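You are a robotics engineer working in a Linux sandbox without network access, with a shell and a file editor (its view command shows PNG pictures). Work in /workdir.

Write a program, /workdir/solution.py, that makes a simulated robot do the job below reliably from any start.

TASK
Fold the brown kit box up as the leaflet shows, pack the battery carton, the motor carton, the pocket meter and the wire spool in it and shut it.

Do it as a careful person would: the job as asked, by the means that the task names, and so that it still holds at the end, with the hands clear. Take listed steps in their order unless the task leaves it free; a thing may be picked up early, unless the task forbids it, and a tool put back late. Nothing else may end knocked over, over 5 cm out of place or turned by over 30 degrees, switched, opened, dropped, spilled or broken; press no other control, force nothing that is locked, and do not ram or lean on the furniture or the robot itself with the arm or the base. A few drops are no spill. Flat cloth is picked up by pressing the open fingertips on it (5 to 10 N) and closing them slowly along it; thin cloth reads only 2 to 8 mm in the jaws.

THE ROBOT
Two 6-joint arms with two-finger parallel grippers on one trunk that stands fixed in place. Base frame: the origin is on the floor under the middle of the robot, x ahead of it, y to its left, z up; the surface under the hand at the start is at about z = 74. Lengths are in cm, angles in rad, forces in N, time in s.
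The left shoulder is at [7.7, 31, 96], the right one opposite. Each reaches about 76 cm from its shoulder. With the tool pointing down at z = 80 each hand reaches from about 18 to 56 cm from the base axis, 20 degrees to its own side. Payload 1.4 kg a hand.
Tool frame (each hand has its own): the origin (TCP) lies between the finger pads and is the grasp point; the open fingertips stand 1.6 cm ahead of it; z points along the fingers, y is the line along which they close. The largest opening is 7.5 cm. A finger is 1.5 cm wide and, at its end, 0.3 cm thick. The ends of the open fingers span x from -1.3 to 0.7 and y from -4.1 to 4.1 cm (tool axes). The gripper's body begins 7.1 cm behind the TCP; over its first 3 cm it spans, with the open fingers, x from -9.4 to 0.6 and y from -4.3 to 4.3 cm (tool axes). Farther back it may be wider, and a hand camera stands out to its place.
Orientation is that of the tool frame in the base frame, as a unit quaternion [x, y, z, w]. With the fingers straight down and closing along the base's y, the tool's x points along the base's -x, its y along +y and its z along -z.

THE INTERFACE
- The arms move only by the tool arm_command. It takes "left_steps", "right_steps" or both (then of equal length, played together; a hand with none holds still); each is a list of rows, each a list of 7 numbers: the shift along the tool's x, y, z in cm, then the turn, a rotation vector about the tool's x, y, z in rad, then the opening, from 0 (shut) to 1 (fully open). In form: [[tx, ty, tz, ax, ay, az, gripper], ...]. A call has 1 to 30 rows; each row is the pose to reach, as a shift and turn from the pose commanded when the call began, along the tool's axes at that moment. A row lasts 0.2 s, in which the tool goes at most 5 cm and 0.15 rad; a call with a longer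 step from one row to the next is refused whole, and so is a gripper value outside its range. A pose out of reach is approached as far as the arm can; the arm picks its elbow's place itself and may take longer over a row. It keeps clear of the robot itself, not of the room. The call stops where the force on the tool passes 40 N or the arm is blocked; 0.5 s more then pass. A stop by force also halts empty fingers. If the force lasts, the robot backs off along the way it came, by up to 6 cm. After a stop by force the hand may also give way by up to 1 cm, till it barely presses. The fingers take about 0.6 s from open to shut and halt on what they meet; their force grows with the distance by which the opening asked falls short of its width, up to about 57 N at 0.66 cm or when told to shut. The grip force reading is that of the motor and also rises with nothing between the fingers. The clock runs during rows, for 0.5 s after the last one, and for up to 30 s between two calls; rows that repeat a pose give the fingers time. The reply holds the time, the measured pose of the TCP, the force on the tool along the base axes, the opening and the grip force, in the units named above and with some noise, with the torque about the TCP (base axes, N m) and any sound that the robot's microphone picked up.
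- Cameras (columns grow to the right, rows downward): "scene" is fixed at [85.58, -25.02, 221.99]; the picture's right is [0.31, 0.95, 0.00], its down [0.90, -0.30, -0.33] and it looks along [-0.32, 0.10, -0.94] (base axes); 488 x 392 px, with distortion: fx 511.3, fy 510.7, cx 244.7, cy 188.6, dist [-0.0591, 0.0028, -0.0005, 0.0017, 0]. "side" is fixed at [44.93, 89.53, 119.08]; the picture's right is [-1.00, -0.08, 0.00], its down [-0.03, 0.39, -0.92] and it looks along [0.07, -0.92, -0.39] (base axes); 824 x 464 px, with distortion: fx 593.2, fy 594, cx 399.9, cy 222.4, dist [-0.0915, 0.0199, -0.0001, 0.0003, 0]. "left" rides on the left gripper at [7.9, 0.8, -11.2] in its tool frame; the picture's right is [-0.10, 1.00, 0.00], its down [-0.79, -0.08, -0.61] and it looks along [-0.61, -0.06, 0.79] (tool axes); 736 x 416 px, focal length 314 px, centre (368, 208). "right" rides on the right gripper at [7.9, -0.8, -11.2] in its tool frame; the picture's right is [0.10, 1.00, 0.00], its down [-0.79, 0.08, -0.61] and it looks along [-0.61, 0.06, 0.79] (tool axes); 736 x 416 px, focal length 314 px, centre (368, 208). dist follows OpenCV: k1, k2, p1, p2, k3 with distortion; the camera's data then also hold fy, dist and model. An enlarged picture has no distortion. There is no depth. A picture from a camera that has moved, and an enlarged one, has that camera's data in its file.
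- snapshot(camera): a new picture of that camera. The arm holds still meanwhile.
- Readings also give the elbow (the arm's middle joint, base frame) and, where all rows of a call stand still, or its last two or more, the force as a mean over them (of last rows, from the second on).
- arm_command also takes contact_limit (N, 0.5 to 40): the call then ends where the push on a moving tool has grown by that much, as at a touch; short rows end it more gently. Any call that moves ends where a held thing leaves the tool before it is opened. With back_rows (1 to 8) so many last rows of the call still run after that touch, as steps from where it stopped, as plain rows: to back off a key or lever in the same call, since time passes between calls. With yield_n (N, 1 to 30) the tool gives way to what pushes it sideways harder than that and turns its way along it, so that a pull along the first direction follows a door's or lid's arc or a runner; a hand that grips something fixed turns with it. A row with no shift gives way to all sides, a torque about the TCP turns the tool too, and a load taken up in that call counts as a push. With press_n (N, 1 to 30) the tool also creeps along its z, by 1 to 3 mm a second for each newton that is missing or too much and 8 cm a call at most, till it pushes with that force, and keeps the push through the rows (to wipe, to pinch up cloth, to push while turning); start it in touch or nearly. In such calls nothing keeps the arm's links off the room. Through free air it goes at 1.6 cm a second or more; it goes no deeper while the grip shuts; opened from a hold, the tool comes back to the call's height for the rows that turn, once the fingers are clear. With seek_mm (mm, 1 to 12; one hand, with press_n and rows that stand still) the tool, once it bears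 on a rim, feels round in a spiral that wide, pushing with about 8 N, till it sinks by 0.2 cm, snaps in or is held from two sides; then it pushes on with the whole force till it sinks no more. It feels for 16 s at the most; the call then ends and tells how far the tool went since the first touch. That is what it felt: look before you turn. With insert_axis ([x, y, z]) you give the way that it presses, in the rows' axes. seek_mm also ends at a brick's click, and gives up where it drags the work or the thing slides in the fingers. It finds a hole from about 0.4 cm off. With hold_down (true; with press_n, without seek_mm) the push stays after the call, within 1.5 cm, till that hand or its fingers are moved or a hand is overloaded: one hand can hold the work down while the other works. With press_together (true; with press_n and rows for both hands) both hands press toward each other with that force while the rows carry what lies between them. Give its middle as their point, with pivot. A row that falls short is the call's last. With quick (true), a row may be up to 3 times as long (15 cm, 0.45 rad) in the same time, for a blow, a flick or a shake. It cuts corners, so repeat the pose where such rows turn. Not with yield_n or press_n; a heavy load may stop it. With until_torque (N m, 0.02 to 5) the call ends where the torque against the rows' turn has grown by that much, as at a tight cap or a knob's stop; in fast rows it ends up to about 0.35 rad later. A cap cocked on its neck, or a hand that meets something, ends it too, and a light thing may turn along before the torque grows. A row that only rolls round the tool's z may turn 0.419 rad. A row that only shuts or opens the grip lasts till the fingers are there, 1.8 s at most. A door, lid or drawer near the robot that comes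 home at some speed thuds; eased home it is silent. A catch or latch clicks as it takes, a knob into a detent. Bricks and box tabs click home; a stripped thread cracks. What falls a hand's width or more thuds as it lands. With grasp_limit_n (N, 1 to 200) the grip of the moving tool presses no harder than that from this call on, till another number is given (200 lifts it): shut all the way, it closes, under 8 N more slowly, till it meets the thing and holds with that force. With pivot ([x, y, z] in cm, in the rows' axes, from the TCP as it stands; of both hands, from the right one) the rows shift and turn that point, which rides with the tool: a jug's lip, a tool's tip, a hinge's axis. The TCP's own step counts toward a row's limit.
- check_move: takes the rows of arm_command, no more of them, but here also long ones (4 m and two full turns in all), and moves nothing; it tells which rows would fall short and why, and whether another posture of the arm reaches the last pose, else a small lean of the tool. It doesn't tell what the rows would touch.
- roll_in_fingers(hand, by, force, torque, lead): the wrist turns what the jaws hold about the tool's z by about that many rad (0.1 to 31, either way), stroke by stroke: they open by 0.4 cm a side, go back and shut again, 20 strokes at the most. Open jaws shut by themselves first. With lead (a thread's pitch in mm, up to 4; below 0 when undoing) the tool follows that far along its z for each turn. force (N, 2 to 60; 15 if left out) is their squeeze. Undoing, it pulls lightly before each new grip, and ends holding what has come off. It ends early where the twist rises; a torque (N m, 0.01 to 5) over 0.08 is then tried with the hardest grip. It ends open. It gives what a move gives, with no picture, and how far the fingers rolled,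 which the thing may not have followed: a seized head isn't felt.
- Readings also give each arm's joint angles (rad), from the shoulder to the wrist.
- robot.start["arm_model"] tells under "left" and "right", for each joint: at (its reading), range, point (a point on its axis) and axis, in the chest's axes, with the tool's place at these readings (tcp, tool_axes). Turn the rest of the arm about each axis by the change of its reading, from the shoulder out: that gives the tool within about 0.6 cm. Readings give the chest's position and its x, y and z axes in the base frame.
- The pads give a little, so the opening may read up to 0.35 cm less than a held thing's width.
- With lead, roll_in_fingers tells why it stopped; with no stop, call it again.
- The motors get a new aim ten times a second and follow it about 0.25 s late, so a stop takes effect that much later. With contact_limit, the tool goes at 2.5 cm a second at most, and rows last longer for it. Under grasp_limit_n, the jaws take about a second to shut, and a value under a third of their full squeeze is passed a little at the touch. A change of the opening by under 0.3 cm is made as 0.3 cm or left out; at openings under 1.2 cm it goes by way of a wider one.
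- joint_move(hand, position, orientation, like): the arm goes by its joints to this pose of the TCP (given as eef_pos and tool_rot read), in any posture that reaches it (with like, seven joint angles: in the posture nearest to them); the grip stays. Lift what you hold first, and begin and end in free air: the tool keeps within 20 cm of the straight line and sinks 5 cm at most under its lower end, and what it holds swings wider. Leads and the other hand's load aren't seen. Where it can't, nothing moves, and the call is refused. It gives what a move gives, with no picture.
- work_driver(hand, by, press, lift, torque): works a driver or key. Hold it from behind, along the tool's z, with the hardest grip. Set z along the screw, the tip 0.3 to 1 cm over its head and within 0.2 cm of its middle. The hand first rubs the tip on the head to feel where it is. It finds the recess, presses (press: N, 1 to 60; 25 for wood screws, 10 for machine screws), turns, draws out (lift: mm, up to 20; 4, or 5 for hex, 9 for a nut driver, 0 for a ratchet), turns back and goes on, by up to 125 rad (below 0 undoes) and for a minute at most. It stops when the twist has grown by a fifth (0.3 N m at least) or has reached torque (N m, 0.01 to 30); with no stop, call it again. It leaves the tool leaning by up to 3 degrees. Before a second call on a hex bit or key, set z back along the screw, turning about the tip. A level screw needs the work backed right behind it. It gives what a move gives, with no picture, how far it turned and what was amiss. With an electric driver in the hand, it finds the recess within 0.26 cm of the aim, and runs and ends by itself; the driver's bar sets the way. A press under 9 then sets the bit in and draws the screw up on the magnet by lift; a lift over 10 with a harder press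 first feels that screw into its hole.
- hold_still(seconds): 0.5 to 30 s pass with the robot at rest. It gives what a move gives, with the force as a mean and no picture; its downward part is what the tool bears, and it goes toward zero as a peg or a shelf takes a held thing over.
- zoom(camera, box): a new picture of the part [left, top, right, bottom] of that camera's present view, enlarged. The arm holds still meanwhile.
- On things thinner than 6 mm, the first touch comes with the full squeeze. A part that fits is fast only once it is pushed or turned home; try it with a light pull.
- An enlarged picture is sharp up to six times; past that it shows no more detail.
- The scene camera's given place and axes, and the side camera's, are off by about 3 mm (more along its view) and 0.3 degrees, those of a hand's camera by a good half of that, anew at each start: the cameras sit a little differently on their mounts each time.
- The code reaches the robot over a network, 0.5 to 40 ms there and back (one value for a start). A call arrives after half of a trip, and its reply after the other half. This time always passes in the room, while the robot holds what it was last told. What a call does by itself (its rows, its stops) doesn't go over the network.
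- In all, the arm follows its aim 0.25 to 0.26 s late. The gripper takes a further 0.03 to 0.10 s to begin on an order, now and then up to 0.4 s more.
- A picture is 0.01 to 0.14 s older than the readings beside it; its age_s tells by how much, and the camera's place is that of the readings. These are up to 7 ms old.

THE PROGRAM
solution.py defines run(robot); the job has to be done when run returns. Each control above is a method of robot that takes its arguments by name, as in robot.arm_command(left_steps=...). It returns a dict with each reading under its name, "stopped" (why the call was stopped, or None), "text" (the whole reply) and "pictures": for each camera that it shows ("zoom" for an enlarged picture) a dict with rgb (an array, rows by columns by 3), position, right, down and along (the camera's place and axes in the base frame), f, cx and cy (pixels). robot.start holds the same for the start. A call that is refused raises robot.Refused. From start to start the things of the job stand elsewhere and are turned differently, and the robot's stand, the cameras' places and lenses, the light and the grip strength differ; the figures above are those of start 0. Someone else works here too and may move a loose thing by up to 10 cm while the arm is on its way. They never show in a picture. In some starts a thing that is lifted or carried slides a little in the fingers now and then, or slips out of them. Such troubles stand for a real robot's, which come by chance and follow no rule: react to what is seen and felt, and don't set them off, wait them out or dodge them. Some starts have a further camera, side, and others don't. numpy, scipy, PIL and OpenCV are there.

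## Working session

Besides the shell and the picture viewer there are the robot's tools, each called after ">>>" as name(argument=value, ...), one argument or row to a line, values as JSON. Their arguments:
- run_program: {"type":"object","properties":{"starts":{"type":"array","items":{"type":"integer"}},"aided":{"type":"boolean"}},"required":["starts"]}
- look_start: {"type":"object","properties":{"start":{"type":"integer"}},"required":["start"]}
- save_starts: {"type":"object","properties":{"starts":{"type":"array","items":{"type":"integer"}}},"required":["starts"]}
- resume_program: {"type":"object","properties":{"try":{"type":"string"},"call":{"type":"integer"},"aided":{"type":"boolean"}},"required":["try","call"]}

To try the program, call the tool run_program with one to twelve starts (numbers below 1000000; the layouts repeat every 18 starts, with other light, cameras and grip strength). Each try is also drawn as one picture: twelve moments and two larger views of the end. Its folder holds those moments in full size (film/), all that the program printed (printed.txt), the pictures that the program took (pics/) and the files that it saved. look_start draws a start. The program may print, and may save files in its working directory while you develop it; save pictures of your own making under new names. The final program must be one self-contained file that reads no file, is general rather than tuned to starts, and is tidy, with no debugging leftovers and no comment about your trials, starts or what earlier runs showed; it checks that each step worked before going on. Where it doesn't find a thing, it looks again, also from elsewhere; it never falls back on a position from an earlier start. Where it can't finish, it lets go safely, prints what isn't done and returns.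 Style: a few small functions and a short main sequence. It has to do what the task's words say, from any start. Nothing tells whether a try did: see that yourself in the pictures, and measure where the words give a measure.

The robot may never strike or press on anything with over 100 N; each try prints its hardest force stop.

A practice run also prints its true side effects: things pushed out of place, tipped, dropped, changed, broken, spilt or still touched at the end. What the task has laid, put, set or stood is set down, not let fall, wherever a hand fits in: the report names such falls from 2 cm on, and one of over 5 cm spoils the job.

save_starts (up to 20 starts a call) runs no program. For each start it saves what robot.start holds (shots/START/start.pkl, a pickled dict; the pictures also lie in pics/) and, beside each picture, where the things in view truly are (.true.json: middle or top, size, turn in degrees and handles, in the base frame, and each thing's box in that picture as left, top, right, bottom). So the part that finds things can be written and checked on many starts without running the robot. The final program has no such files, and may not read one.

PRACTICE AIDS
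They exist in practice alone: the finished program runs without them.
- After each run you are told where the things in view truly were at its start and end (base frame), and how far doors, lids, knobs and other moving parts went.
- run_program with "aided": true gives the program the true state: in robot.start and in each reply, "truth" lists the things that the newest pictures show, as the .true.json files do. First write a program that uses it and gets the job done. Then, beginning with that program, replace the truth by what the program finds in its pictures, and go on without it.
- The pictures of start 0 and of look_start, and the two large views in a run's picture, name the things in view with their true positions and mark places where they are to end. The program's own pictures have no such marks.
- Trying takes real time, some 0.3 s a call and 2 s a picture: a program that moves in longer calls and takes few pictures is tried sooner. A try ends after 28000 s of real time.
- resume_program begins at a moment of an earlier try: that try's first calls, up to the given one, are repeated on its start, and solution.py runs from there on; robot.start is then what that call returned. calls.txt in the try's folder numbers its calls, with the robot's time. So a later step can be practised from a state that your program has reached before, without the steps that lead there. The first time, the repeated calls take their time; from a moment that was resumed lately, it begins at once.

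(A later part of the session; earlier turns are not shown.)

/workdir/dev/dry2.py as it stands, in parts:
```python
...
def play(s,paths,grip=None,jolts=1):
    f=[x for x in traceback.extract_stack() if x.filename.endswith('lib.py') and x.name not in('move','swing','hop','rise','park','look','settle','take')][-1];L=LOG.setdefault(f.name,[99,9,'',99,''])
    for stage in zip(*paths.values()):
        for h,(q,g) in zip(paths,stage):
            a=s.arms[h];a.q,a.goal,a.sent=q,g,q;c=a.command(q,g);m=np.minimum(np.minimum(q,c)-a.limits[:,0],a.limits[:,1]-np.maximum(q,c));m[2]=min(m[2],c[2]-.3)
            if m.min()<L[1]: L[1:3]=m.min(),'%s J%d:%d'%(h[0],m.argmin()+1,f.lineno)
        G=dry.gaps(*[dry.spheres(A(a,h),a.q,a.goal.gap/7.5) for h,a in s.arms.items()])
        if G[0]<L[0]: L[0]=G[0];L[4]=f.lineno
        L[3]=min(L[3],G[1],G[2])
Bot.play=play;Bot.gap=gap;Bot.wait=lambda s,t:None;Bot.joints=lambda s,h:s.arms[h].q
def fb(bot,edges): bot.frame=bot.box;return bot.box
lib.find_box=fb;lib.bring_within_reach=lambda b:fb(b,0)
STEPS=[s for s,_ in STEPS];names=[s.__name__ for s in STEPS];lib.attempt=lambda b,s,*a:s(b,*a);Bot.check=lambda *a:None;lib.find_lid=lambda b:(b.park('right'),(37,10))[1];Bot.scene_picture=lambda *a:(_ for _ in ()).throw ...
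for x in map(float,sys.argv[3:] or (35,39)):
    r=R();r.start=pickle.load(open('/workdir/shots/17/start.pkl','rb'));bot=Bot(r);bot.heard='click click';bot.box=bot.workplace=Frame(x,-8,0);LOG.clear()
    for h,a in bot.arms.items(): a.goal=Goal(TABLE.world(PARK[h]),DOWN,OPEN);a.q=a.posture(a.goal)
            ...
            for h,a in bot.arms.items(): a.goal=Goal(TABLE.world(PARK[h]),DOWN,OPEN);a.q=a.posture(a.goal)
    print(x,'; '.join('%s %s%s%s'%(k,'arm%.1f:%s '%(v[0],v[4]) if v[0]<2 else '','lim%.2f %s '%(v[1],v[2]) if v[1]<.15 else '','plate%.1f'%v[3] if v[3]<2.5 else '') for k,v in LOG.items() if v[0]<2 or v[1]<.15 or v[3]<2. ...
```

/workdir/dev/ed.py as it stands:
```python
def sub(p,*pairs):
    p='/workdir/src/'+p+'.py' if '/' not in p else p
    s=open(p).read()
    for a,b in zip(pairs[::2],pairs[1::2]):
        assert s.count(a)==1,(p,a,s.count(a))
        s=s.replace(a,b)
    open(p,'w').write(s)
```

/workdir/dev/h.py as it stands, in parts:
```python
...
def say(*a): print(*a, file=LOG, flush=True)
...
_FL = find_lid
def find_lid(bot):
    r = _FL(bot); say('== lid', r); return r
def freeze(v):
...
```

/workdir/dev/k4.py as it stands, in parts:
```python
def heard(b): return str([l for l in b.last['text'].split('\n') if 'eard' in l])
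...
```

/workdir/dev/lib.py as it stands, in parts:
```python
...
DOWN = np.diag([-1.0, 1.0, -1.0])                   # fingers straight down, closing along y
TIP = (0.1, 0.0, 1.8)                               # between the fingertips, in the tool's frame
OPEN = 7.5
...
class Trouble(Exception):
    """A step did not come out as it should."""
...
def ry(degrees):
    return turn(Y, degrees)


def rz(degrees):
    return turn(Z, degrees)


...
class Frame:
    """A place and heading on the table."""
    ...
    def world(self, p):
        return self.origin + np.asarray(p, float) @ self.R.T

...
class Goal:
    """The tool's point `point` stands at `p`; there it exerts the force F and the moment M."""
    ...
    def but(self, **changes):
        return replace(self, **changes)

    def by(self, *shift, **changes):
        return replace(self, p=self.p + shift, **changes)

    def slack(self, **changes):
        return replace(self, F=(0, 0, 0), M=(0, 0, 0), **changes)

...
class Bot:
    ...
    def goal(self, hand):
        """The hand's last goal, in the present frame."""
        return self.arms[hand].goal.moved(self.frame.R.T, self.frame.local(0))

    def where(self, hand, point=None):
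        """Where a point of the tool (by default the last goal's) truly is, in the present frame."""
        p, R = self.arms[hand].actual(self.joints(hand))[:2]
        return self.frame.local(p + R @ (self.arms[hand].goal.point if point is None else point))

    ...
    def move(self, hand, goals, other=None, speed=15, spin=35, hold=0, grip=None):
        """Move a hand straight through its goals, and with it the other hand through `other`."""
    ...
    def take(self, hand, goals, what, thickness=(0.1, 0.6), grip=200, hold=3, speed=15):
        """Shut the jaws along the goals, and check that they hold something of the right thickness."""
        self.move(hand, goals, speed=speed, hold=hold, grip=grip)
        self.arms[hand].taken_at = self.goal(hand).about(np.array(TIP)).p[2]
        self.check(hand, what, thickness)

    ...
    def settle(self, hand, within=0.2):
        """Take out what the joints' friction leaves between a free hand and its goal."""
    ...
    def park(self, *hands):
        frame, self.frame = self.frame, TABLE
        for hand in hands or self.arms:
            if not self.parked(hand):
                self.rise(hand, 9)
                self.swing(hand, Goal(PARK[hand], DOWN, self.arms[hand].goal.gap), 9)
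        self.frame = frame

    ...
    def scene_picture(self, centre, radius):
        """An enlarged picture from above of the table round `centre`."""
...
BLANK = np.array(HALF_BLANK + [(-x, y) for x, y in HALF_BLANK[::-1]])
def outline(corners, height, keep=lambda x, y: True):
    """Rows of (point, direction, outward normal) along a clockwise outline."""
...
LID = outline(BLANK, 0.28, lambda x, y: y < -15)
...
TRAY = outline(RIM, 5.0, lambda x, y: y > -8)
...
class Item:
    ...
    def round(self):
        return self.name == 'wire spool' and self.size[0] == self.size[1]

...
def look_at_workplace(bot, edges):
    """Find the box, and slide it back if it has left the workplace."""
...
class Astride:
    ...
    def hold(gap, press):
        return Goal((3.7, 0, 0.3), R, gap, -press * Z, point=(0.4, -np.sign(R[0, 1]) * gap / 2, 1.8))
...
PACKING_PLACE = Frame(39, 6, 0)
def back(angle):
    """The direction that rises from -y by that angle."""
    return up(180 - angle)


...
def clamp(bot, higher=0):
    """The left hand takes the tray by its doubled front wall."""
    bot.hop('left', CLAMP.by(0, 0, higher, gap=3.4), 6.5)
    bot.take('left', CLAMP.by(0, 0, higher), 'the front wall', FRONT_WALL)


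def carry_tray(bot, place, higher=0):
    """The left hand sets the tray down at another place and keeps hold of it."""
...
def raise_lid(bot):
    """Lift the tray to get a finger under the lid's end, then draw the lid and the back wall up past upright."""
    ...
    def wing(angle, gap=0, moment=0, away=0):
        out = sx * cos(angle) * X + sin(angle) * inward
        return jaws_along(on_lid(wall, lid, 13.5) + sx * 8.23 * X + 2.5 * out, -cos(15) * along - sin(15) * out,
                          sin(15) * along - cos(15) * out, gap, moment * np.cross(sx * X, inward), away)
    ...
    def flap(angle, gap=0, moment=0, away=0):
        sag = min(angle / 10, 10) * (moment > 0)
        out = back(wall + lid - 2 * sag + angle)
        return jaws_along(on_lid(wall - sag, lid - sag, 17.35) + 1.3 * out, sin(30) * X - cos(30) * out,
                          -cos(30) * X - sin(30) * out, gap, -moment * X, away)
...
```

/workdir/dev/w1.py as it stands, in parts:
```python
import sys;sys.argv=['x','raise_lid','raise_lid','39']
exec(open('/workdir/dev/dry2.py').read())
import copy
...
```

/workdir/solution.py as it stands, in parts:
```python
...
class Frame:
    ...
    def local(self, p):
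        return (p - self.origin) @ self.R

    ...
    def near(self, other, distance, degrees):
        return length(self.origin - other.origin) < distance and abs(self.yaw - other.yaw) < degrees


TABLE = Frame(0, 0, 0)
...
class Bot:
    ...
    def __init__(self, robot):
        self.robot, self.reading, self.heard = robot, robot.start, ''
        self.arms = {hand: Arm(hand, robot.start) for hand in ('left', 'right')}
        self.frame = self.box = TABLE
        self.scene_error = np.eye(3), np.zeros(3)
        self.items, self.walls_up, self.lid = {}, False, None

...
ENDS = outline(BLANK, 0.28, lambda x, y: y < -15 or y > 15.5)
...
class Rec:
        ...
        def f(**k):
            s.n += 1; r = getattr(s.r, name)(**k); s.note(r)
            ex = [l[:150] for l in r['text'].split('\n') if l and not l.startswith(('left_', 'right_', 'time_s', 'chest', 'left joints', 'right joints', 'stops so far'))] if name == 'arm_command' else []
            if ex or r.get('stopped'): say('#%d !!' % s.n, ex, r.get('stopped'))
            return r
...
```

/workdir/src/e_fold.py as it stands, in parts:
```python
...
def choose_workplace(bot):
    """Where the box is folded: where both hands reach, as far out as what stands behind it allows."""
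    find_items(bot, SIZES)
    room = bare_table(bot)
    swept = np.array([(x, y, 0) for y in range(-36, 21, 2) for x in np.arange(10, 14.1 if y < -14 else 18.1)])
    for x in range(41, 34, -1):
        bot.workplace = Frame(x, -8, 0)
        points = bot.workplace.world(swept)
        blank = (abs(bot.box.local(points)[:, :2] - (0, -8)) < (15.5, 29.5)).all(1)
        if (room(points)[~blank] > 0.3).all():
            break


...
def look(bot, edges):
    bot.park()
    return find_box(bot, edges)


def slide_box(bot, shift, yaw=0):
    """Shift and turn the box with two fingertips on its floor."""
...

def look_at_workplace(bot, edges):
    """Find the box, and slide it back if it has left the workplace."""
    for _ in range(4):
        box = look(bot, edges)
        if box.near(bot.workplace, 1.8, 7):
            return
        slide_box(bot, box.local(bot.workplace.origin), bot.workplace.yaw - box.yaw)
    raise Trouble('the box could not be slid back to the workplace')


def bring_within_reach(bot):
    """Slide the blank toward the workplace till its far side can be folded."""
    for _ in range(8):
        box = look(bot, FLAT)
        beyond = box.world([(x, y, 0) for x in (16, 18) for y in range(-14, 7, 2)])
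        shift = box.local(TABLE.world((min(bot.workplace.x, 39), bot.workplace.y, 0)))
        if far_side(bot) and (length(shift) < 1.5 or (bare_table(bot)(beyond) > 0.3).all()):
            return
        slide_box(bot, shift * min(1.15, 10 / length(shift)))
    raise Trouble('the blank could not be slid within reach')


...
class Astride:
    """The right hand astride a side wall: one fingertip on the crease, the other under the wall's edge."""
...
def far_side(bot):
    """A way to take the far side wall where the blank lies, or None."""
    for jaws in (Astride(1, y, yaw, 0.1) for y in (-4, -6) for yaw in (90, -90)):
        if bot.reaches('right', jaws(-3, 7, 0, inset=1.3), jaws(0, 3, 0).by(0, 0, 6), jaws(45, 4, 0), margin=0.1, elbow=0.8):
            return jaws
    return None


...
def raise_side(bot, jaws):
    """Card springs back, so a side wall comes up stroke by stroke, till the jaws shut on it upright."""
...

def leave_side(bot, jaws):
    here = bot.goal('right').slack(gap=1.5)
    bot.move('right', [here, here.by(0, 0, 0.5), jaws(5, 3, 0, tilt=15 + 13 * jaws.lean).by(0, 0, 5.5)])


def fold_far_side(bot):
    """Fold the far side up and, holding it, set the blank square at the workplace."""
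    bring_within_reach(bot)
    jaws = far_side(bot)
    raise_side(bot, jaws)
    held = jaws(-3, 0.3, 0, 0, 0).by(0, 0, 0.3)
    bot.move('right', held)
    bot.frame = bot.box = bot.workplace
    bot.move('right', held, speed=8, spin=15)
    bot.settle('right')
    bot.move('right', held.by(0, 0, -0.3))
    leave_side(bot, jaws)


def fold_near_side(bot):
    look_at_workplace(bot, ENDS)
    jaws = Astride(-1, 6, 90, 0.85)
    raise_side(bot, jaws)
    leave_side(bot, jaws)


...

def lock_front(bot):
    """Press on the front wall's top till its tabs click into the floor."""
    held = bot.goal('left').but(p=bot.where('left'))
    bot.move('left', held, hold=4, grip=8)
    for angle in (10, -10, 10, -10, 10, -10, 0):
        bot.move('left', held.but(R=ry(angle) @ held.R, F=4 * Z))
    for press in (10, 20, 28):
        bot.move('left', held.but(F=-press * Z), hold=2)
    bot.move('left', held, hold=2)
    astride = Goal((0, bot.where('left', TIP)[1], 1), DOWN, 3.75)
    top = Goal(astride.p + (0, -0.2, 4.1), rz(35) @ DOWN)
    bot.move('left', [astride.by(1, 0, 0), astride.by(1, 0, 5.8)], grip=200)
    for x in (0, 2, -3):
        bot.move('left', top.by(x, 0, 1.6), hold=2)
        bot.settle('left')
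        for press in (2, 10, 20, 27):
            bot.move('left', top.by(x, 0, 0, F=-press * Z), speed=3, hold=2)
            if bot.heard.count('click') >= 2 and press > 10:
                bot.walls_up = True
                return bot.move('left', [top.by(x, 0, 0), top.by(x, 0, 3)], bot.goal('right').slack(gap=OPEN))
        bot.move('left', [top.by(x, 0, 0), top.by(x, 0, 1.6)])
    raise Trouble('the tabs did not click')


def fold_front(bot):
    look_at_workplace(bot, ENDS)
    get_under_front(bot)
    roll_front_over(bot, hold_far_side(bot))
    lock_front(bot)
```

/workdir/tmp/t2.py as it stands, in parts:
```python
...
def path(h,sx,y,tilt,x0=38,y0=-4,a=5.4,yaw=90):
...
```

>>> resume_program(
  try="093_start19",
  call=297,
  aided=true,
)

```text
start 19: the program ran to its end; ended at 705 s after 51 calls; force stops 0; side effects: kit box is still touched; picture: runs/097_start19/film.png
truly, at the start (base frame, cm): brown kit box middle [32.0, -14.7, 74.1], turned 169.0 degrees; battery carton middle [28.2, 15.5, 74.8], turned -8.0 degrees; brown kit box inside top [31.9, -14.9, 74.3], turned 169.0 degrees; motor carton middle [30.6, 25.7, 75.1], turned 96.0 degrees; pocket meter middle [40.6, 16.7, 75.0], turned -72.0 degrees; wire spool middle [44.7, 36.9, 75.0], turned 178.0 degrees; brown kit box right front ear middle [23.4, -1.0, 74.1], turned to -0.0 degrees (shut 90.0, open 0.0); brown kit box front wall middle [34.2, -3.3, 74.1], turned to -0.0 degrees (shut 90.0, open 0.0); brown kit box wall top middle [34.8, -0.7, 74.1], turned to -0.0 degrees (shut 90.0, open 0.0); brown kit box inner wall middle [35.3, 2.0, 74.1], turned to 0.0 degrees (shut 90.0, open 0.0); brown kit box right side middle [21.1, -12.5, 74.1], turned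 to 0.0 degrees (shut 90.0, open 0.0); brown kit box left front ear middle [45.1, -5.4, 74.1], turned to -0.0 degrees (shut 90.0, open 0.0); brown kit box left side middle [42.8, -16.9, 74.1], turned to 0.0 degrees (shut 90.0, open 0.0); brown kit box right back ear middle [18.9, -23.8, 74.1], turned to 0.0 degrees (shut 90.0, open 0.0); brown kit box back wall middle [29.7, -26.1, 74.1], turned to -0.0 degrees (shut 90.0, open 0.0); brown kit box left back ear middle [40.5, -28.2, 74.1], turned to 0.0 degrees (shut 90.0, open 0.0)
truly, at the end (base frame, cm): brown kit box middle [37.4, -8.8, 74.1], turned 180.0 degrees; battery carton middle [40.8, 29.9, 74.8], turned 0.0 degrees; brown kit box inside top [37.4, -9.0, 74.3], turned 180.0 degrees; motor carton middle [47.8, 30.1, 75.1], turned 180.0 degrees; pocket meter middle [33.8, 30.2, 75.0], turned 0.0 degrees; wire spool middle [44.7, 36.9, 75.0], turned 178.0 degrees; brown kit box left side middle [46.0, -8.8, 76.6], turned to 89.1 degrees (shut 90.0, open 0.0); brown kit box wall top middle [37.4, 0.0, 79.0], turned to 88.6 degrees (shut 90.0, open 0.0); brown kit box inner wall middle [37.4, -0.3, 76.6], turned to 90.6 degrees (shut 90.0, open 0.0); brown kit box front wall middle [37.4, 0.4, 76.6], turned to 89.4 degrees (shut 90.0, open 0.0); brown kit box left back ear middle [43.3, -17.7, 76.6], turned to 89.7 degrees (shut 90.0, open 0.0); brown kit box left front ear middle [43.1, 0.0, 76.6], turned to 89.6 degrees (shut 90.0, open 0.0); brown kit box right front ear middle [31.6, 0.0, 76.6], turned to 89.6 degrees (shut 90.0, open 0.0); brown kit box back wall middle [37.3, -20.4, 74.1], turned to 0.0 degrees (shut 90.0, open 0.0); brown kit box right side middle [28.7, -8.8, 76.6], turned to 89.1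 degrees (shut 90.0, open 0.0); brown kit box right back ear middle [31.4, -17.5, 76.6], turned to 92.2 degrees (shut 90.0, open 0.0)
truly, parts that move: brown kit box right front ear turns from 90 (shut) to 0 (open) degrees: -0 at the start, -0 to 94.5 on the way, 89.6 at the end; brown kit box front wall turns from 90 (shut) to 0 (open) degrees: -0 at the start, -0 to 90.6 on the way, 89.4 at the end; brown kit box wall top turns from 90 (shut) to 0 (open) degrees: -0 at the start, -0 to 97.4 on the way, 88.6 at the end; brown kit box inner wall turns from 90 (shut) to 0 (open) degrees: 0 at the start, -0.1 to 109 on the way, 90.6 at the end; brown kit box right side turns from 90 (shut) to 0 (open) degrees: 0 at the start, 0 to 90.1 on the way, 89.1 at the end; brown kit box left front ear turns from 90 (shut) to 0 (open) degrees: -0 at the start, -0 to 90.1 on the way, 89.6 at the end; brown kit box left side turns from 90 (shut) to 0 (open) degrees: 0 at the start, 0 to 90.2 on the way, 89.1 at the end; brown kit box right back ear turns from 90 (shut) to 0 (open) degrees: 0 at the start, 0 to 92.3 on the way, 92.2 at the end
```

```bash
cd /workdir; ./V 097 "==|^#3([345])" 110 24
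```

```text
--- 097_start19
== fold_front call 297 t=617
#330 roll_front_o:1212 FW=90 IW=109 WT=71 B-0.2,-0.5,0.0 y0 t0 |l g0.83 0.8,8.8,0.3 e-0.2,-0.6,-0.2 F2,0,-0
#331 lock_front:1218  B-0.2,-0.5,0.0 y0 t0 |l g0.91 0.8,8.7,0.3 e0.0,-0.1,0.0 F-2,4,1
#332 lock_front:1220  B-0.2,-0.5,0.0 y0 t0 |l g0.91 0.7,9.0,0.5 e-0.1,0.2,0.3 F-11,8,-1
#333 lock_front:1220  B-0.2,-0.5,0.0 y0 t0 |l g0.91 1.2,8.8,0.4 e0.4,0.0,0.2 F8,-7,-3
#334 lock_front:1220 IW=106 WT=74 B-0.2,-0.5,0.0 y0 t0 |l g0.91 0.8,9.0,0.7 e0.0,0.2,0.4 F-6,6,-0
#335 lock_front:1220  B-0.2,-0.5,0.0 y0 t0 |l g0.91 1.2,8.7,0.4 e0.4,0.0,0.2 F7,-6,-5
#336 lock_front:1220  B-0.2,-0.5,0.0 y0 t0 |l g0.91 0.8,9.0,0.7 e0.0,0.2,0.4 F-9,6,-2
#337 lock_front:1220  B-0.2,-0.5,0.0 y0 t0 |l g0.93 1.3,8.7,0.5 e0.5,-0.1,0.3 F7,-7,-6
#338 lock_front:1220  B-0.2,-0.5,0.0 y0 t0 |l g0.91 1.0,8.9,0.6 e0.2,0.1,0.3 F-8,9,-1
#339 lock_front:1222 IW=101 WT=79 B-0.2,-0.5,0.0 y0 t0 |l g0.91 1.0,8.9,0.3 e0.2,0.1,0.0 F-2,2,10
#340 !! ['heard: click, click'] None
#340 lock_front:1222  B-0.2,-0.5,0.0 y0 t0 |l g0.91 0.9,8.9,0.0 e0.1,0.1,-0.3 F1,1,20
#341 lock_front:1222  B-0.2,-0.5,0.0 y0 t0 |l g0.91 1.0,9.0,-0.1 e0.2,0.2,-0.3 F-1,2,26
#342 lock_front:1223  B-0.2,-0.5,0.0 y0 t0 |l g0.91 1.1,8.7,0.4 e0.3,-0.1,0.1 F7,-3,-0
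#343 lock_front:1226 IW=99 B-0.2,-0.5,0.0 y0 t0 |l g3.71 1.0,8.4,6.4 e0.0,0.2,-0.4 F-1,1,-2
#344 lock_front:1228  B-0.2,-0.5,0.0 y0 t0 |l g0.00 -0.1,8.0,6.6 e-0.1,0.0,-0.1 F-1,0,-1
#345 lock_front:1231  B-0.2,-0.5,0.0 y0 t0 |l g0.00 -0.1,8.1,5.1 e-0.1,0.1,0.0 F1,-1,3
#346 lock_front:1231  B-0.2,-0.5,0.0 y0 t0 |l g0.00 -0.1,8.2,5.0 e-0.1,0.2,-0.1 F-1,1,11
#347 lock_front:1231 IW=91 WT=88 B-0.2,-0.5,0.0 y0 t0 |l g0.00 -0.2,8.2,4.8 e-0.2,0.2,-0.3 F-1,0,19
#348 lock_front:1234  B-0.2,-0.5,0.0 y0 t0 |l g0.00 -0.2,8.1,7.7 e-0.2,0.1,-0.4 F3,-3,0 |r g7.46 4.8,0.0,0.8 e
== raise_lid call 348 t=705
== END BW=0 FW=89 IW=91 LBE=90 LFE=90 LLWg=0 LS=89 L=0 LF=0 RBE=92 RFE=90 RLWg=0 RS=89 WT=89
```

```bash
cd /workdir; python3 - <<'E'
p='/workdir/src/e_fold.py';s=open(p).read()
a=s.index("def lock_front(");b=s.index("def fold_front(")
s=s[:a]+'''def lock_front(bot):
    """Rock the pads up the doubled wall and push down, so that they click its tabs into the floor; then press it home."""
    held = bot.goal('left').but(p=bot.where('left'))
    bot.move('left', held, hold=3, grip=8)
    for _ in range(3):
        bot.move('left', [held.but(R=ry(angle) @ held.R, F=4 * Z) for angle in (12, -12, 12, -12, 12, -12, 0)])
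        bot.move('left', held.but(F=-24 * Z), hold=3)
        if bot.heard.count('click') >= 2:
            break
    bot.move('left', held)
    astride = Goal((1, bot.where('left', TIP)[1], 1), DOWN, 3.75)
    top = Goal(astride.p + (-1, -0.2, 4.1), rz(35) @ DOWN)
    bot.move('left', [astride, astride.by(0, 0, 5.8), top.by(0, 0, 1.6)], hold=2, grip=200)
    bot.settle('left')
    bot.move('left', top.but(F=-2 * Z), speed=3)
    bot.move('left', top.but(F=-24 * Z), hold=3)
    bot.move('left', [top, top.by(0, 0, 3)], bot.goal('right').slack(gap=OPEN))
    if bot.heard.count('click') < 2:
        raise Trouble('the tabs did not click')
    bot.walls_up = True


'''+s[b:]
open(p,'w').write(s)
E
./B none 093 fold_front >/dev/null
```

```text
(no output)
```

>>> resume_program(
  try="093_start19",
  call=297,
  aided=true,
)

```text
start 19: the program ran to its end; ended at 971 s after 179 calls; force stops 2, the hardest at 40 N; side effects: none; picture: runs/098_start19/film.png
truly, at the start (base frame, cm): brown kit box middle [32.0, -14.7, 74.1], turned 169.0 degrees; battery carton middle [28.2, 15.5, 74.8], turned -8.0 degrees; brown kit box inside top [31.9, -14.9, 74.3], turned 169.0 degrees; motor carton middle [30.6, 25.7, 75.1], turned 96.0 degrees; pocket meter middle [40.6, 16.7, 75.0], turned -72.0 degrees; wire spool middle [44.7, 36.9, 75.0], turned 178.0 degrees; brown kit box right front ear middle [23.4, -1.0, 74.1], turned to -0.0 degrees (shut 90.0, open 0.0); brown kit box front wall middle [34.2, -3.3, 74.1], turned to -0.0 degrees (shut 90.0, open 0.0); brown kit box wall top middle [34.8, -0.7, 74.1], turned to -0.0 degrees (shut 90.0, open 0.0); brown kit box inner wall middle [35.3, 2.0, 74.1], turned to 0.0 degrees (shut 90.0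, open 0.0); brown kit box right side middle [21.1, -12.5, 74.1], turned to 0.0 degrees (shut 90.0, open 0.0); brown kit box left front ear middle [45.1, -5.4, 74.1], turned to -0.0 degrees (shut 90.0, open 0.0); brown kit box left side middle [42.8, -16.9, 74.1], turned to 0.0 degrees (shut 90.0, open 0.0); brown kit box right back ear middle [18.9, -23.8, 74.1], turned to 0.0 degrees (shut 90.0, open 0.0); brown kit box back wall middle [29.7, -26.1, 74.1], turned to -0.0 degrees (shut 90.0, open 0.0); brown kit box left back ear middle [40.5, -28.2, 74.1], turned to 0.0 degrees (shut 90.0, open 0.0)
truly, at the end (base frame, cm): brown kit box middle [38.8, 6.1, 74.1], turned -180.0 degrees; battery carton middle [40.8, 29.9, 74.8], turned 0.0 degrees; brown kit box inside top [38.8, 5.9, 74.3], turned -180.0 degrees; motor carton middle [47.8, 30.1, 75.1], turned 180.0 degrees; pocket meter middle [33.8, 30.2, 75.0], turned 0.0 degrees; wire spool middle [44.7, 36.9, 75.0], turned 178.0 degrees; brown kit box lid flap middle [39.0, -24.3, 84.9], turned to -4.3 degrees (shut 90.0, open 0.0); brown kit box right lid wing middle [30.6, -14.5, 81.3], turned to 85.1 degrees (shut 90.0, open 0.0); brown kit box right front ear middle [33.0, 14.9, 76.6], turned to 89.6 degrees (shut 90.0, open 0.0); brown kit box lid middle [38.9, -15.2, 79.5], turned to 21.2 degrees (shut 90.0, open 0.0); brown kit box wall top middle [38.7, 15.0, 79.0], turned to 86.4 degrees (shut 90.0, open 0.0); brown kit box front wall middle [38.7, 15.3, 76.6], turned to 89.4 degrees (shut 90.0, open 0.0); brown kit box inner wall middle [38.7, 14.6, 76.6], turned to 92.7 degrees (shut 90.0, open 0.0)
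truly, parts that move: brown kit box right front ear turns from 90 (shut) to 0 (open) degrees: -0 at the start, -0 to 95.4 on the way, 89.6 at the end; brown kit box front wall turns from 90 (shut) to 0 (open) degrees: -0 at the start, -0 to 90.6 on the way, 89.4 at the end; brown kit box wall top turns from 90 (shut) to 0 (open) degrees: -0 at the start, -0 to 97.6 on the way, 86.4 at the end; brown kit box inner wall turns from 90 (shut) to 0 (open) degrees: 0 at the start, -0.1 to 108.4 on the way, 92.7 at the end; brown kit box right side turns from 90 (shut) to 0 (open) degrees: 0 at the start, 0 to 90.1 on the way, 89.3 at the end; brown kit box left front ear turns from 90 (shut) to 0 (open) degrees: -0 at the start, -0 to 95.2 on the way, 89.6 at the end; brown kit box left side turns from 90 (shut) to 0 (open) degrees: 0 at the start, 0 to 90.1 on the way, 89.1 at the end; brown kit box right back ear turns from 90 (shut) to 0 (open) degrees: 0 at the start, 0 to 92.3 on the way, 89.9 at the end
```

```bash
cd /workdir; ./V 098 "==|!!|lock_f" 130 40
```

```text
--- 098_start19
== fold_front call 297 t=617
#316 !!  row 2 (right hand): the force on the tool passed its limit at 40 N (the readings are from after the stop)
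#317 !!  row 4 (right hand): the force on the tool passed its limit at 40 N (the readings are from after the stop)
== ! fold_front: stopped in row 4 (right hand): the force on the tool passed its limit at 40 N (the readings are from after the st
#361 !!  row 4 (left hand): the held thing left the tool
#364 lock_front:1218  B-0.5,-0.7,0.0 y0 t0 |l g0.91 0.9,8.5,0.3 e0.0,-0.1,0.0 F-2,4,-1
#365 lock_front:1220 IW=105 WT=76 B-0.5,-0.7,0.0 y0 t0 |l g0.91 1.2,8.7,0.7 e0.3,0.1,0.4 F-6,4,-3
#366 !! ['heard: click, click'] None
#366 lock_front:1221 IW=100 WT=81 B-0.5,-0.7,0.0 y0 t0 |l g0.91 1.2,8.8,-0.1 e0.3,0.2,-0.4 F1,0,23
#367 lock_front:1224  B-0.5,-0.7,0.0 y0 t0 |l g0.91 1.2,8.5,0.4 e0.3,-0.1,0.1 F8,-4,-2
#368 lock_front:1227  B-0.5,-0.7,0.0 y0 t0 |l g0.00 -0.1,7.7,6.4 e-0.1,-0.1,-0.3 F1,-1,0
#369 lock_front:1228  B-0.5,-0.7,0.0 y0 t0 |l g0.00 0.0,7.9,6.5 e0.0,0.1,-0.2 F0,0,-1
#370 lock_front:1229  B-0.5,-0.7,0.0 y0 t0 |l g0.00 0.1,7.9,5.1 e0.1,0.1,0.0 F-1,0,3
#371 lock_front:1230 IW=89 WT=90 B-0.5,-0.7,0.0 y0 t0 |l g0.00 0.1,8.1,4.7 e0.1,0.3,-0.4 F1,-1,21
#372 lock_front:1231  B-0.7,-0.6,0.0 y0 t0 |l g0.00 -0.2,8.0,8.0 e-0.2,0.2,-0.1 F2,-1,-2 |r g7.50 4.6,-0.3,0.7 e0.9,-0.3,0.4 F1,0,
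== raise_lid call 372 t=759
== lid (37, 17)
== fold_wings call 392 t=0
== fold_flap call 412 t=857
== ! fold_flap: the flap is not in the jaws [1370, 282, 286]
== ! fold_flap: the flap is not in the jaws [1370, 282, 286]
== ! fold_flap: the flap is not in the jaws [1370, 282, 286]
== ! fold_flap: the flap is not in the jaws [1370, 282, 286]
== FAIL fold_flap GivenUp()  [('attempt', 1490)]
== END BW=10 FW=89 IW=93 LBE=90 LFE=90 LLWg=86 LS=89 L=21 LF=-4 RBE=90 RFE=90 RLWg=85 RS=89 WT=86
```

```bash
cd /workdir; ./V 098 "^#(31[3-8]|38[5-9]|39[0-9]|4[01][0-9]|42[0-1]) " 165 60
```

```text
--- 098_start19
#313 hold_far_sid:1183  B-0.2,-0.6,0.1 y0 t0 |r g7.50 3.7,-0.2,8.0 e0.0,-0.2,0.0 F-2,0,-1
#314 hold_far_sid:1183  B-0.2,-0.6,0.1 y0 t0 |r g7.50 3.8,-0.2,1.5 e0.1,-0.2,0.2 F-3,0,2
#315 hold_far_sid:1184  B-0.2,-0.6,0.0 y0 t0 |r g7.50 3.5,-0.5,0.3 e-0.2,-0.5,0.0 F2,0,19
#316 !!  row 2 (right hand): the force on the tool passed its limit at 40 N (the readings are from after the stop)
#317 !!  row 4 (right hand): the force on the tool passed its limit at 40 N (the readings are from after the stop)
#317 hold_far_sid:1185 LS=72 B-0.2,-0.8,0.1 y0 t0 |l g0.00 1.0,19.5,1.1 e0.0,0.0,0.0 F1,0,0 |r g6.00 7.1,-0.7,2.6 e0.0,0.0,0.0 F0,0,1
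#317 hold_far_sid:1185  B-0.2,-0.8,0.1 y0 t0 |r g6.00 7.1,-0.7,2.6 e0.0,0.0,0.0 F0,0,1
#318 let_go:381  B-0.6,-0.9,0.1 y0 t0 |r g5.10 7.3,0.1,1.0 e0.1,-0.4,-0.2 F0,0,1
#385 raise_lid:1301 L=3 b~3 B-0.2,0.2,0.0 y0 t0 |l g0.85 -0.1,9.3,0.9 e-0.1,0.5,0.0 F-1,3,11
#386 push_lid:1286 L=15 LF=3 b~30 B-0.1,0.2,0.0 y0 t0 |r g0.00 0.0,-26.9,15.7 e0.0,0.1,0.5 F1,-4,-2 |l g0.86 0.1,9.5,0.9 e0.1,0.7,0.0 F5,-5,14
#387 push_lid:1286 FW=90 b~71 B-0.1,0.2,0.0 y0 t0 |r g0.00 -0.2,-12.6,23.5 e-0.2,0.4,0.5 F1,-1,-2 |l g0.86 -0.1,9.3,0.8 e-0.1,0.5,-0.1 F1,0,14
#388 push_lid:1286 L=32 b~91 B-0.1,0.2,0.0 y0 t0 |r g0.00 -0.3,0.9,21.0 e-0.3,0.5,0.1 F-6,-1,-2 |l g0.86 0.0,9.2,0.9 e0.0,0.4,0.0 F2,0,14
#389 raise_lid:1304 wait  b~91 B-0.2,0.2,0.0 y0 t0
#390 raise_lid:1305 L=13 b~40 B-0.2,0.2,0.0 y0 t0 |r g0.00 -0.2,-31.7,17.5 e-0.2,0.1,0.4 F-2,4,-1 |l g0.86 0.0,9.4,0.9 e0.0,0.6,0.0 F1,0,11
#391 find_lid:1320 BW=40 RBE=90 B-0.2,0.3,0.0 y0 t0 |r g0.00 24.9,-51.8,20.7 e-0.1,0.2,0.7 F0,-1,0
#393 carry_tray:1273  B-0.2,0.1,0.1 y0 t0 |l g0.85 -0.1,9.0,1.1 e-0.1,0.2,-0.2 F3,-2,-1
#394 carry_tray:1275  |l g0.86 0.3,9.1,0.8 e0.3,0.3,-0.1 F-8,0,10
#395 fold_wing:1343  b~39 |r g6.96 10.7,-21.0,14.0 e-0.1,-0.1,0.1 F3,0,1
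#396 fold_wing:1344 L=17 b~37 |r g0.21 10.5,-20.8,14.1 e-0.2,0.2,0.1 F0,1,0
#397 fold_wing:1346 LLWg=92 b~36 |r g0.21 8.4,-18.7,15.4 e0.1,0.1,0.0 F-1,-2,-1
#398 fold_wing:1346 LLWg=151 LF=-16 b~38 |r g0.21 6.1,-20.0,14.5 e0.1,0.0,-0.1 F3,3,2
#399 fold_wing:1347 wait  b~38
#400 fold_wing:1348 LLWg=97 LF=-5 b~38 |r g0.19 7.8,-19.0,15.4 e-0.2,-0.1,0.0 F-2,-2,0
#401 fold_wing:1350 LLWg=86 L=13 b~38 |r g2.50 7.8,-19.1,15.1 e-0.3,-0.2,-0.3 F-1,-1,-1
#402 fold_wing:1351  b~38 |r g2.50 7.6,-20.8,20.1 e-0.4,0.1,-0.5 F-5,-1,-4
#403 carry_tray:1273  b~37 |l g0.85 0.1,8.8,1.0 e0.1,0.0,-0.3 F2,-1,-0
#404 carry_tray:1275 IW=91 b~38 |l g0.85 0.2,9.0,0.8 e0.2,0.2,-0.1 F3,-3,8
#405 fold_wing:1343  b~38 |r g6.99 -10.6,-19.8,14.2 e-0.2,0.1,-0.5 F-3,-3,-0
#406 fold_wing:1344 L=15 RLWg=28 b~38 |r g0.21 -10.5,-19.4,14.4 e-0.1,0.5,-0.3 F-1,0,-0
#407 fold_wing:1346 RLWg=89 b~37 |r g0.21 -8.3,-18.4,15.1 e-0.1,0.5,-0.3 F-5,-3,-1
#408 fold_wing:1346 LF=-18 RLWg=150 b~38 |r g0.21 -6.3,-19.4,14.4 e-0.2,0.6,-0.2 F-3,-1,-1
#409 fold_wing:1347 wait  b~38
#410 fold_wing:1348 L=18 LF=-6 RLWg=95 b~35 |r g0.19 -8.1,-18.3,15.1 e-0.1,0.6,-0.3 F2,2,2
#411 fold_wing:1350 L=12 RLWg=85 b~37 |r g2.50 -8.5,-18.9,14.6 e-0.3,0.0,-0.8 F1,1,-0
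#412 fold_wing:1351  b~37 |r g2.50 -8.3,-20.8,19.8 e-0.2,0.0,-0.7 F-1,0,-2
#413 carry_tray:1273  b~36 |l g0.85 0.2,8.8,1.0 e0.2,0.0,-0.3 F8,-2,-2
#414 carry_tray:1275  b~36 B0.3,0.2,0.0 y0 t0 |l g0.86 0.4,9.2,0.8 e0.4,0.4,-0.1 F4,-3,9
#415 fold_flap:1369 L=28 b~19 B1.0,1.2,0.0 y3 t0 |r g5.02 0.5,-25.5,18.4 e0.5,-1.6,0.3 F-4,-8,7
#416 fold_flap:1370 L=56 LF=-4 B1.0,1.2,0.0 y4 t0 |r g0.00 0.4,-24.6,18.5 e0.4,-0.7,0.4 F-3,-3,5
#417 let_go:381  B1.0,1.2,0.0 y4 t0 |r g0.00 0.4,-24.6,18.5 e0.4,-0.7,0.4 F-2,-3,4
#418 let_go:381  B1.0,1.2,0.0 y4 t0 |r g1.50 0.4,-24.6,18.4 e0.4,-0.7,0.3 F-2,-2,4
#419 let_go:381 L=22 b~10 B1.0,1.2,0.0 y3 t0 |r g1.50 -2.3,-25.7,20.4 e-0.3,0.3,-0.5 F3,0,-0
#420 let_go:384 BW=10 B0.9,1.2,0.0 y3 t0 |r g1.50 25.0,-51.9,20.7 e0.0,0.1,0.7 F0,0,0
#421 let_go:381  B0.4,0.2,0.1 y1 t0 |l g0.85 0.3,8.9,1.0 e0.3,0.1,0.1 F1,0,-1
```

```bash
cd /workdir; cat > tmp/e3.py <<'E'
import sys;sys.path.insert(0,'/workdir/dev')
from ed import sub
sub('a_core',"jolts=1):","jolts=2):","self.items, self.walls_up, self.lid = {}, False, None","self.items, self.walls_up = {}, False")
sub('b_see',"LID = outline(BLANK, 0.28, lambda x, y: y < -15)","FLAP = outline(BLANK, 0.28, lambda x, y: y < -31)")
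sub('e_fold',
'''    bot.move('right', [hold(OPEN, 2), hold(OPEN, 18)], speed=4)
    bot.move('right', [hold(gap, 18) for gap in (7, 6.5, 6, 5.5, 5.1)], hold=2, grip=200)
''','''    bot.move('right', [hold(OPEN, 2), hold(OPEN, 10)], speed=4)
    bot.move('right', [hold(gap, 10) for gap in (7, 6.5, 6, 5.5, 5.1)] + [hold(5.1, 18)], speed=1.5, hold=2, grip=200)
''',
"    bot.move(holder, [hold, hold.by(sx * 0.5, 0, 6)])","    bot.move(holder, hold.but(gap=0), hold=1)\n    bot.move(holder, [hold.by(0, 0, 0.3), hold.by(sx * 0.5, 0, 6)])")
sub('f_lid',
'''    look_at_workplace(bot, TRAY)
    clamp(bot)
    under''','''    carry_tray(bot, bot.workplace)
    under''',
'''    bot.lid = find_lid(bot)
    if sum(bot.lid) < 39:
        raise Trouble('the lid did not stay up')
''','',
"(LID - np.outer","(FLAP - np.outer",
"    bot.park('right')\n    picture = bot.scene_picture(bot.box.world((0, -22, 8)), 19)","    picture = bot.scene_picture(bot.box.world((0, -25, 10)), 16)",
'''def jaws_along(''','''def present_lid(bot, place):
    """Set the tray at a place that suits the right hand, see that the lid stands up there, and give its angles."""
    for _ in range(3):
        carry_tray(bot, place)
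        wall, lid = find_lid(bot)
        if wall + lid > 36:
            return wall, lid
        raise_lid(bot)
    raise Trouble('the lid does not stay up')


def jaws_along(''',
'''    carry_tray(bot, Frame(40, 1, -28) if sx > 0 else Frame(43, 10, -6))
    wall, lid = bot.lid
''','''    wall, lid = present_lid(bot, Frame(40, 1, -28) if sx > 0 else Frame(43, 10, -6))
''',
'''    way_in = [before.by(*-5 * inward)] if sx > 0 else [wing(angle, 4, away=5.5).by(*inward) for angle in (80, 50)]
    bot.move('right', way_in + [before, wing(first, 7)])
''','''    bot.move('right', [before.by(*-6 * inward), before, wing(first, 7)])
''',
'''    carry_tray(bot, PACKING_PLACE)
    wall, lid = bot.lid
''','''    wall, lid = present_lid(bot, PACKING_PLACE)
''',
"    bot.move('right', [flap(0, 5, away=5).by(*3 * back(wall + lid + 90)), flap(0, 5, away=5), flap(0, 5)])\n    bot.take('right', flap(0), 'the flap')",
"    before = flap(0, 7, away=5)\n    bot.move('right', [before.by(*6 * back(wall + lid - 90)), before, flap(0, 7)])\n    bot.take('right', [flap(0, 2), flap(0)], 'the flap')",
'''    if bot.goal('left').gap > 0 or''','''    bot.park('right')
    if bot.goal('left').gap > 0 or''')
E
python3 tmp/e3.py; sed -i 's/jolts=1/jolts=2/' dev/h.py dev/dry2.py; sed -i "s/lib.find_lid=lambda b:(b.park('right'),(37,10))\[1\]/lib.find_lid=lambda b:(37,10)/" dev/dry2.py; ./B final;  python3 dev/dry2.py fold_ears shut 37 41; cat dev/dry.py | head -40
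```

```text
37.0 shut pic [('shut', 1465), ('<lambda>', 26)]
37.0 fold_ear plate2.4; roll_front_over arm1.0:1212 ; carry_tray lim0.09 r J4:1270 ; raise_lid lim0.09 r J4:1306 ; fold_wing plate1.1
41.0 fold_front the left hand cannot reach [42.   1.4 74.4] [('fold_front', 1242), ('lock_front', 1221), ('move', 270)]
41.0 shut pic [('shut', 1465), ('<lambda>', 26)]
41.0 roll_front_over arm1.0:1212 ; carry_tray lim0.09 r J4:1270 ; raise_lid lim0.09 r J4:1306 ; fold_wing plate1.1
"""Kinematic dry run of solution.py: python3 dev/dry.py START"""
import sys,pickle,json,os,numpy as np,runpy
def spheres(A,q,g):
    p,R,ax,P=A.fk(q);S=[];h=g*3.75
    for s in(-1,1):
        for x,y,z,r in((.1,.1,1.3,.4),(-.3,.3,0,.9),(-1,.5,-2,1.3),(-.5,1,-4.5,1.3),(-3,1,-4.3,1.3),(-6,1,-5.8,1.2),(-8.3,1,-6.3,1.2),(-.5,1,-6.3,1.2)): S.append((*(p+R@[x,s*(h+y),z]),r))
        for x in(-.9,-4.4,-8): S.append((*(p+R@[x,s*2.8,-8]),1.7))
    for z in(-10,-13,-16,-19): S.append((*(p+R@[-4.4,0,z]),3))
    for x,r in((1,.9),(3,.9),(5,.9),(8.6,1.9)): S.append((*(p+R@[x,(.8 if A.h=='left' else -.8)*x/8,-12]),r))
    W=p+R@[-4.4,0,-16.6];u=(P[4]-W)/np.linalg.norm(P[4]-W)
    for t in(4,7): S.append((*(W+u*t),3))
    S.append((*((P[3]+P[4])/2),3.2))
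    for t in np.linspace(0,1,7): S.append((*(P[3]+(P[2]-P[3])*t),4))
    for t in np.linspace(0,.7,5): S.append((*(P[2]+(P[1]-P[2])*t),4))
    return np.array(S)
NM=['finger']*8+['body']*3+['finger']*8+['body']*3+['motor']*4+['bracket']*3+['cam']+['wrist']*3+['fore']*7+['upper']*5
WORST=[99,'']
def gaps(SL,SR):
    d=(np.linalg.norm(SL[:,None,:3]-SR[None,:,:3],axis=2)-SL[:,None,3]-SR[None,:,3]);i,j=np.unravel_index(d.argmin(),d.shape);d=d.min()
    if d<WORST[0]: WORST[:]=d,f'L {NM[i]} {SL[i].round(0)} R {NM[j]} {SR[j].round(0)}'
    f=lambda S:(np.linalg.norm(np.maximum(np.abs(S[:-5,:3]-[6,0,85.5])-[11.5,42,3.8],0),axis=1)-S[:-5,3]).min()
    t=lambda S:(np.delete(S,[0,1,11,12],0)@[0,0,1,-1]).min()-74
    return d,f(SL),f(SR),t(SL),t(SR)
class Fake:
    class Refused(Exception): pass
    def __init__(s,st,ns):
        s.start=pickle.load(open(f'/workdir/shots/{st}/start.pkl','rb'));d={}
        for c in s.start['pictures']:
            for t in json.load(open(f'/workdir/shots/{st}/pics/000_{c}.true.json'))['things']: d[t['name']]=t
        s.start['truth']=list(d.values());s.n=0;s.G=[]
        s.A={h:ns['Arm'](s.start['arm_model'],h,np.zeros((4,6))) for h in('left','right')};s.ns=ns
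    def reply(s):
        r=dict(s.start);r['text']=''
        for h,A in s.A.items(): r[h+'_joint angles']=np.insert(A.q,2,0).tolist();r[h+'_finger_gap']=A.g*7.5
        return r
    def arm_command(s,**kw):
        s.n+=1;hs=[h for h in s.A if h+'_steps' in kw];st={h:s.A[h].fk(s.A[h].q)[:2] for h in hs};G=[]
        for i in range(len(kw[hs[0]+'_steps'])):
            for h in hs:
                A=s.A[h];r=np.array(kw[h+'_steps'][i]);p,R=st[h];p0,R0=A.fk(A.q)[:2];p,R=p+R@r[:3],R@s.ns['rodr'](r[3:6])
```

```bash
cd /workdir; cat > tmp/e4.py <<'E'
import sys;sys.path.insert(0,'/workdir/dev')
from ed import sub
sub('e_fold',
'''    """Where the box is folded: where both hands reach, as far out as what stands behind it allows."""''',
'''    """Where the box is folded, clear of what stands behind it; for the near side farther out, off the table's edge."""''',
'''    for x in range(41, 34, -1):
        bot.workplace = Frame(x, -8, 0)
        points = bot.workplace.world(swept)
''','''    for x in range(42, 34, -1):
        bot.workplace, bot.outpost = Frame(min(x, 39.5), -8, 0), Frame(x, -8, 0)
        points = bot.outpost.world(swept)
''',
'''def look_at_workplace(bot, edges):
    """Find the box, and slide it back if it has left the workplace."""
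    for _ in range(4):
        box = look(bot, edges)
        if box.near(bot.workplace, 1.8, 7):
            return
        slide_box(bot, box.local(bot.workplace.origin), bot.workplace.yaw - box.yaw)
    raise Trouble('the box could not be slid back to the workplace')
''','''def keep_at(bot, place):
    """Find the box, and slide it back if it has left that place."""
    for _ in range(4):
        box = look(bot, ENDS)
        if box.near(place, 1.8, 7):
            return
        slide_box(bot, box.local(place.origin), place.yaw - box.yaw)
    raise Trouble('the box could not be slid back to its place')
''',
"box.local(TABLE.world((min(bot.workplace.x, 39), bot.workplace.y, 0)))","box.local(bot.workplace.origin)",
'''def leave_side(bot, jaws):
    here = bot.goal('right').slack(gap=1.5)
    bot.move('right', [here, here.by(0, 0, 0.5), jaws(5, 3, 0, tilt=15 + 13 * jaws.lean).by(0, 0, 5.5)])


def fold_far_side(bot):
    """Fold the far side up and, holding it, set the blank square at the workplace."""
    bring_within_reach(bot)
    jaws = far_side(bot)
    raise_side(bot, jaws)
    held = jaws(-3, 0.3, 0, 0, 0).by(0, 0, 0.3)
    bot.move('right', held)
    bot.frame = bot.box = bot.workplace
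    bot.move('right', held, speed=8, spin=15)
    bot.settle('right')
    bot.move('right', held.by(0, 0, -0.3))
    leave_side(bot, jaws)


def fold_near_side(bot):
    look_at_workplace(bot, ENDS)
    jaws = Astride(-1, 6, 90, 0.85)
    raise_side(bot, jaws)
    leave_side(bot, jaws)
''','''def carry_by_side(bot, jaws, place):
    """Set the blank square at a place by the side wall that is in the jaws, and let go of it."""
    held = jaws(-3, 0.3, 0, 0, 0, tilt=5 + 25 * jaws.lean).by(0, 0, 0.3)
    bot.move('right', held)
    bot.frame = bot.box = place
    bot.move('right', held, speed=8, spin=15)
    bot.settle('right')
    bot.move('right', [held.by(0, 0, -0.2), held.but(gap=2.5), held.by(0, 0, 5.5, gap=3)])


def fold_far_side(bot):
    bring_within_reach(bot)
    jaws = far_side(bot)
    raise_side(bot, jaws)
    carry_by_side(bot, jaws, bot.outpost)


def fold_near_side(bot):
    keep_at(bot, bot.outpost)
    jaws = Astride(-1, 6, 90, 0.85)
    raise_side(bot, jaws)
    carry_by_side(bot, jaws, bot.workplace)
''',
"for angle in (12, -12, 12, -12, 12, -12, 0)]","for angle in (-16, 6, -16, 6, -16, 6, 0)]")
s=open('/workdir/src/e_fold.py').read().replace('look_at_workplace(bot, ENDS)','keep_at(bot, bot.workplace)');open('/workdir/src/e_fold.py','w').write(s)
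sub('a_core',"self.frame = self.box = TABLE\n","self.frame = self.box = self.workplace = self.outpost = TABLE\n")
sub('/workdir/dev/dry2.py',"bot.box=bot.workplace=Frame(x,-8,0)","bot.box=bot.workplace=Frame(min(x,39.5),-8,0);bot.outpost=Frame(x,-8,0)",
"        L[3]=min(L[3],G[1],G[2])","        if min(G[1:3])<L[3]: L[3]=min(G[1:3]);L[5]=f.lineno","[99,9,'',99,'']","[99,9,'',99,'',0]","'plate%.1f'%v[3]","'plate%.1f:%d'%(v[3],v[5])",
"def fb(bot,edges): bot.frame=bot.box;return bot.box","def fb(bot,edges): bot.frame=bot.box;return bot.box\nlib.keep_at=lambda b,p:(b.park(),fb(b,0))")
E
python3 tmp/e4.py; ./B final;  python3 dev/dry2.py fold_far_side shut 35 37 42; sed -n '1350,1356p' solution.py
```

```text
35.0 shut pic [('shut', 1463), ('<lambda>', 27)]
35.0 raise_side plate1.0:1054; pinch_side plate0.4:1033; crease_near_side plate2.4:1102; fold_ear plate0.4:1126; roll_front_over arm1.0:1210 ; carry_tray lim0.09 r J4:1268 ; raise_lid lim0.09 r J4:1304 ; fold_wing plate1.1:1347
37.0 shut pic [('shut', 1463), ('<lambda>', 27)]
37.0 pinch_side plate2.4:1033; fold_ear plate2.4:1126; roll_front_over arm1.0:1210 ; carry_tray lim0.09 r J4:1268 ; raise_lid lim0.09 r J4:1304 ; fold_wing plate1.1:1347
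42.0 shut pic [('shut', 1463), ('<lambda>', 27)]
42.0 roll_front_over arm1.0:1210 ; carry_tray lim0.10 r J4:1268 ; raise_lid lim0.09 r J4:1304 ; fold_wing plate1.1:1347
        bot.move('right', [wing(angle, 0, 35) for angle in angles])
    bot.wait(3)
    bot.move('right', [wing(135, 0, 25), wing(115, 0, 10), wing(95)])
    bot.check('right', 'a wing')
    bot.move('right', wing(92, 2.5), hold=2)
    bot.move('right', wing(92, 2.5, away=5.5))
```

```bash
cd /workdir; python3 - <<'E'
import sys;sys.path.insert(0,'/workdir/dev')
from ed import sub
sub('f_lid',"before.by(*-6 * inward)","before.by(*-4 * inward)")
sub('/workdir/dev/h.py',"r = _FL(bot); say('== lid', r); return r","r = _FL(bot); T = bot.robot.T; say('== lid', r, *[round(T[k]['now']) for k in ('back wall', 'lid', 'lid flap') if k in T]); return r")
E
./B
```

```text
(no output)
```

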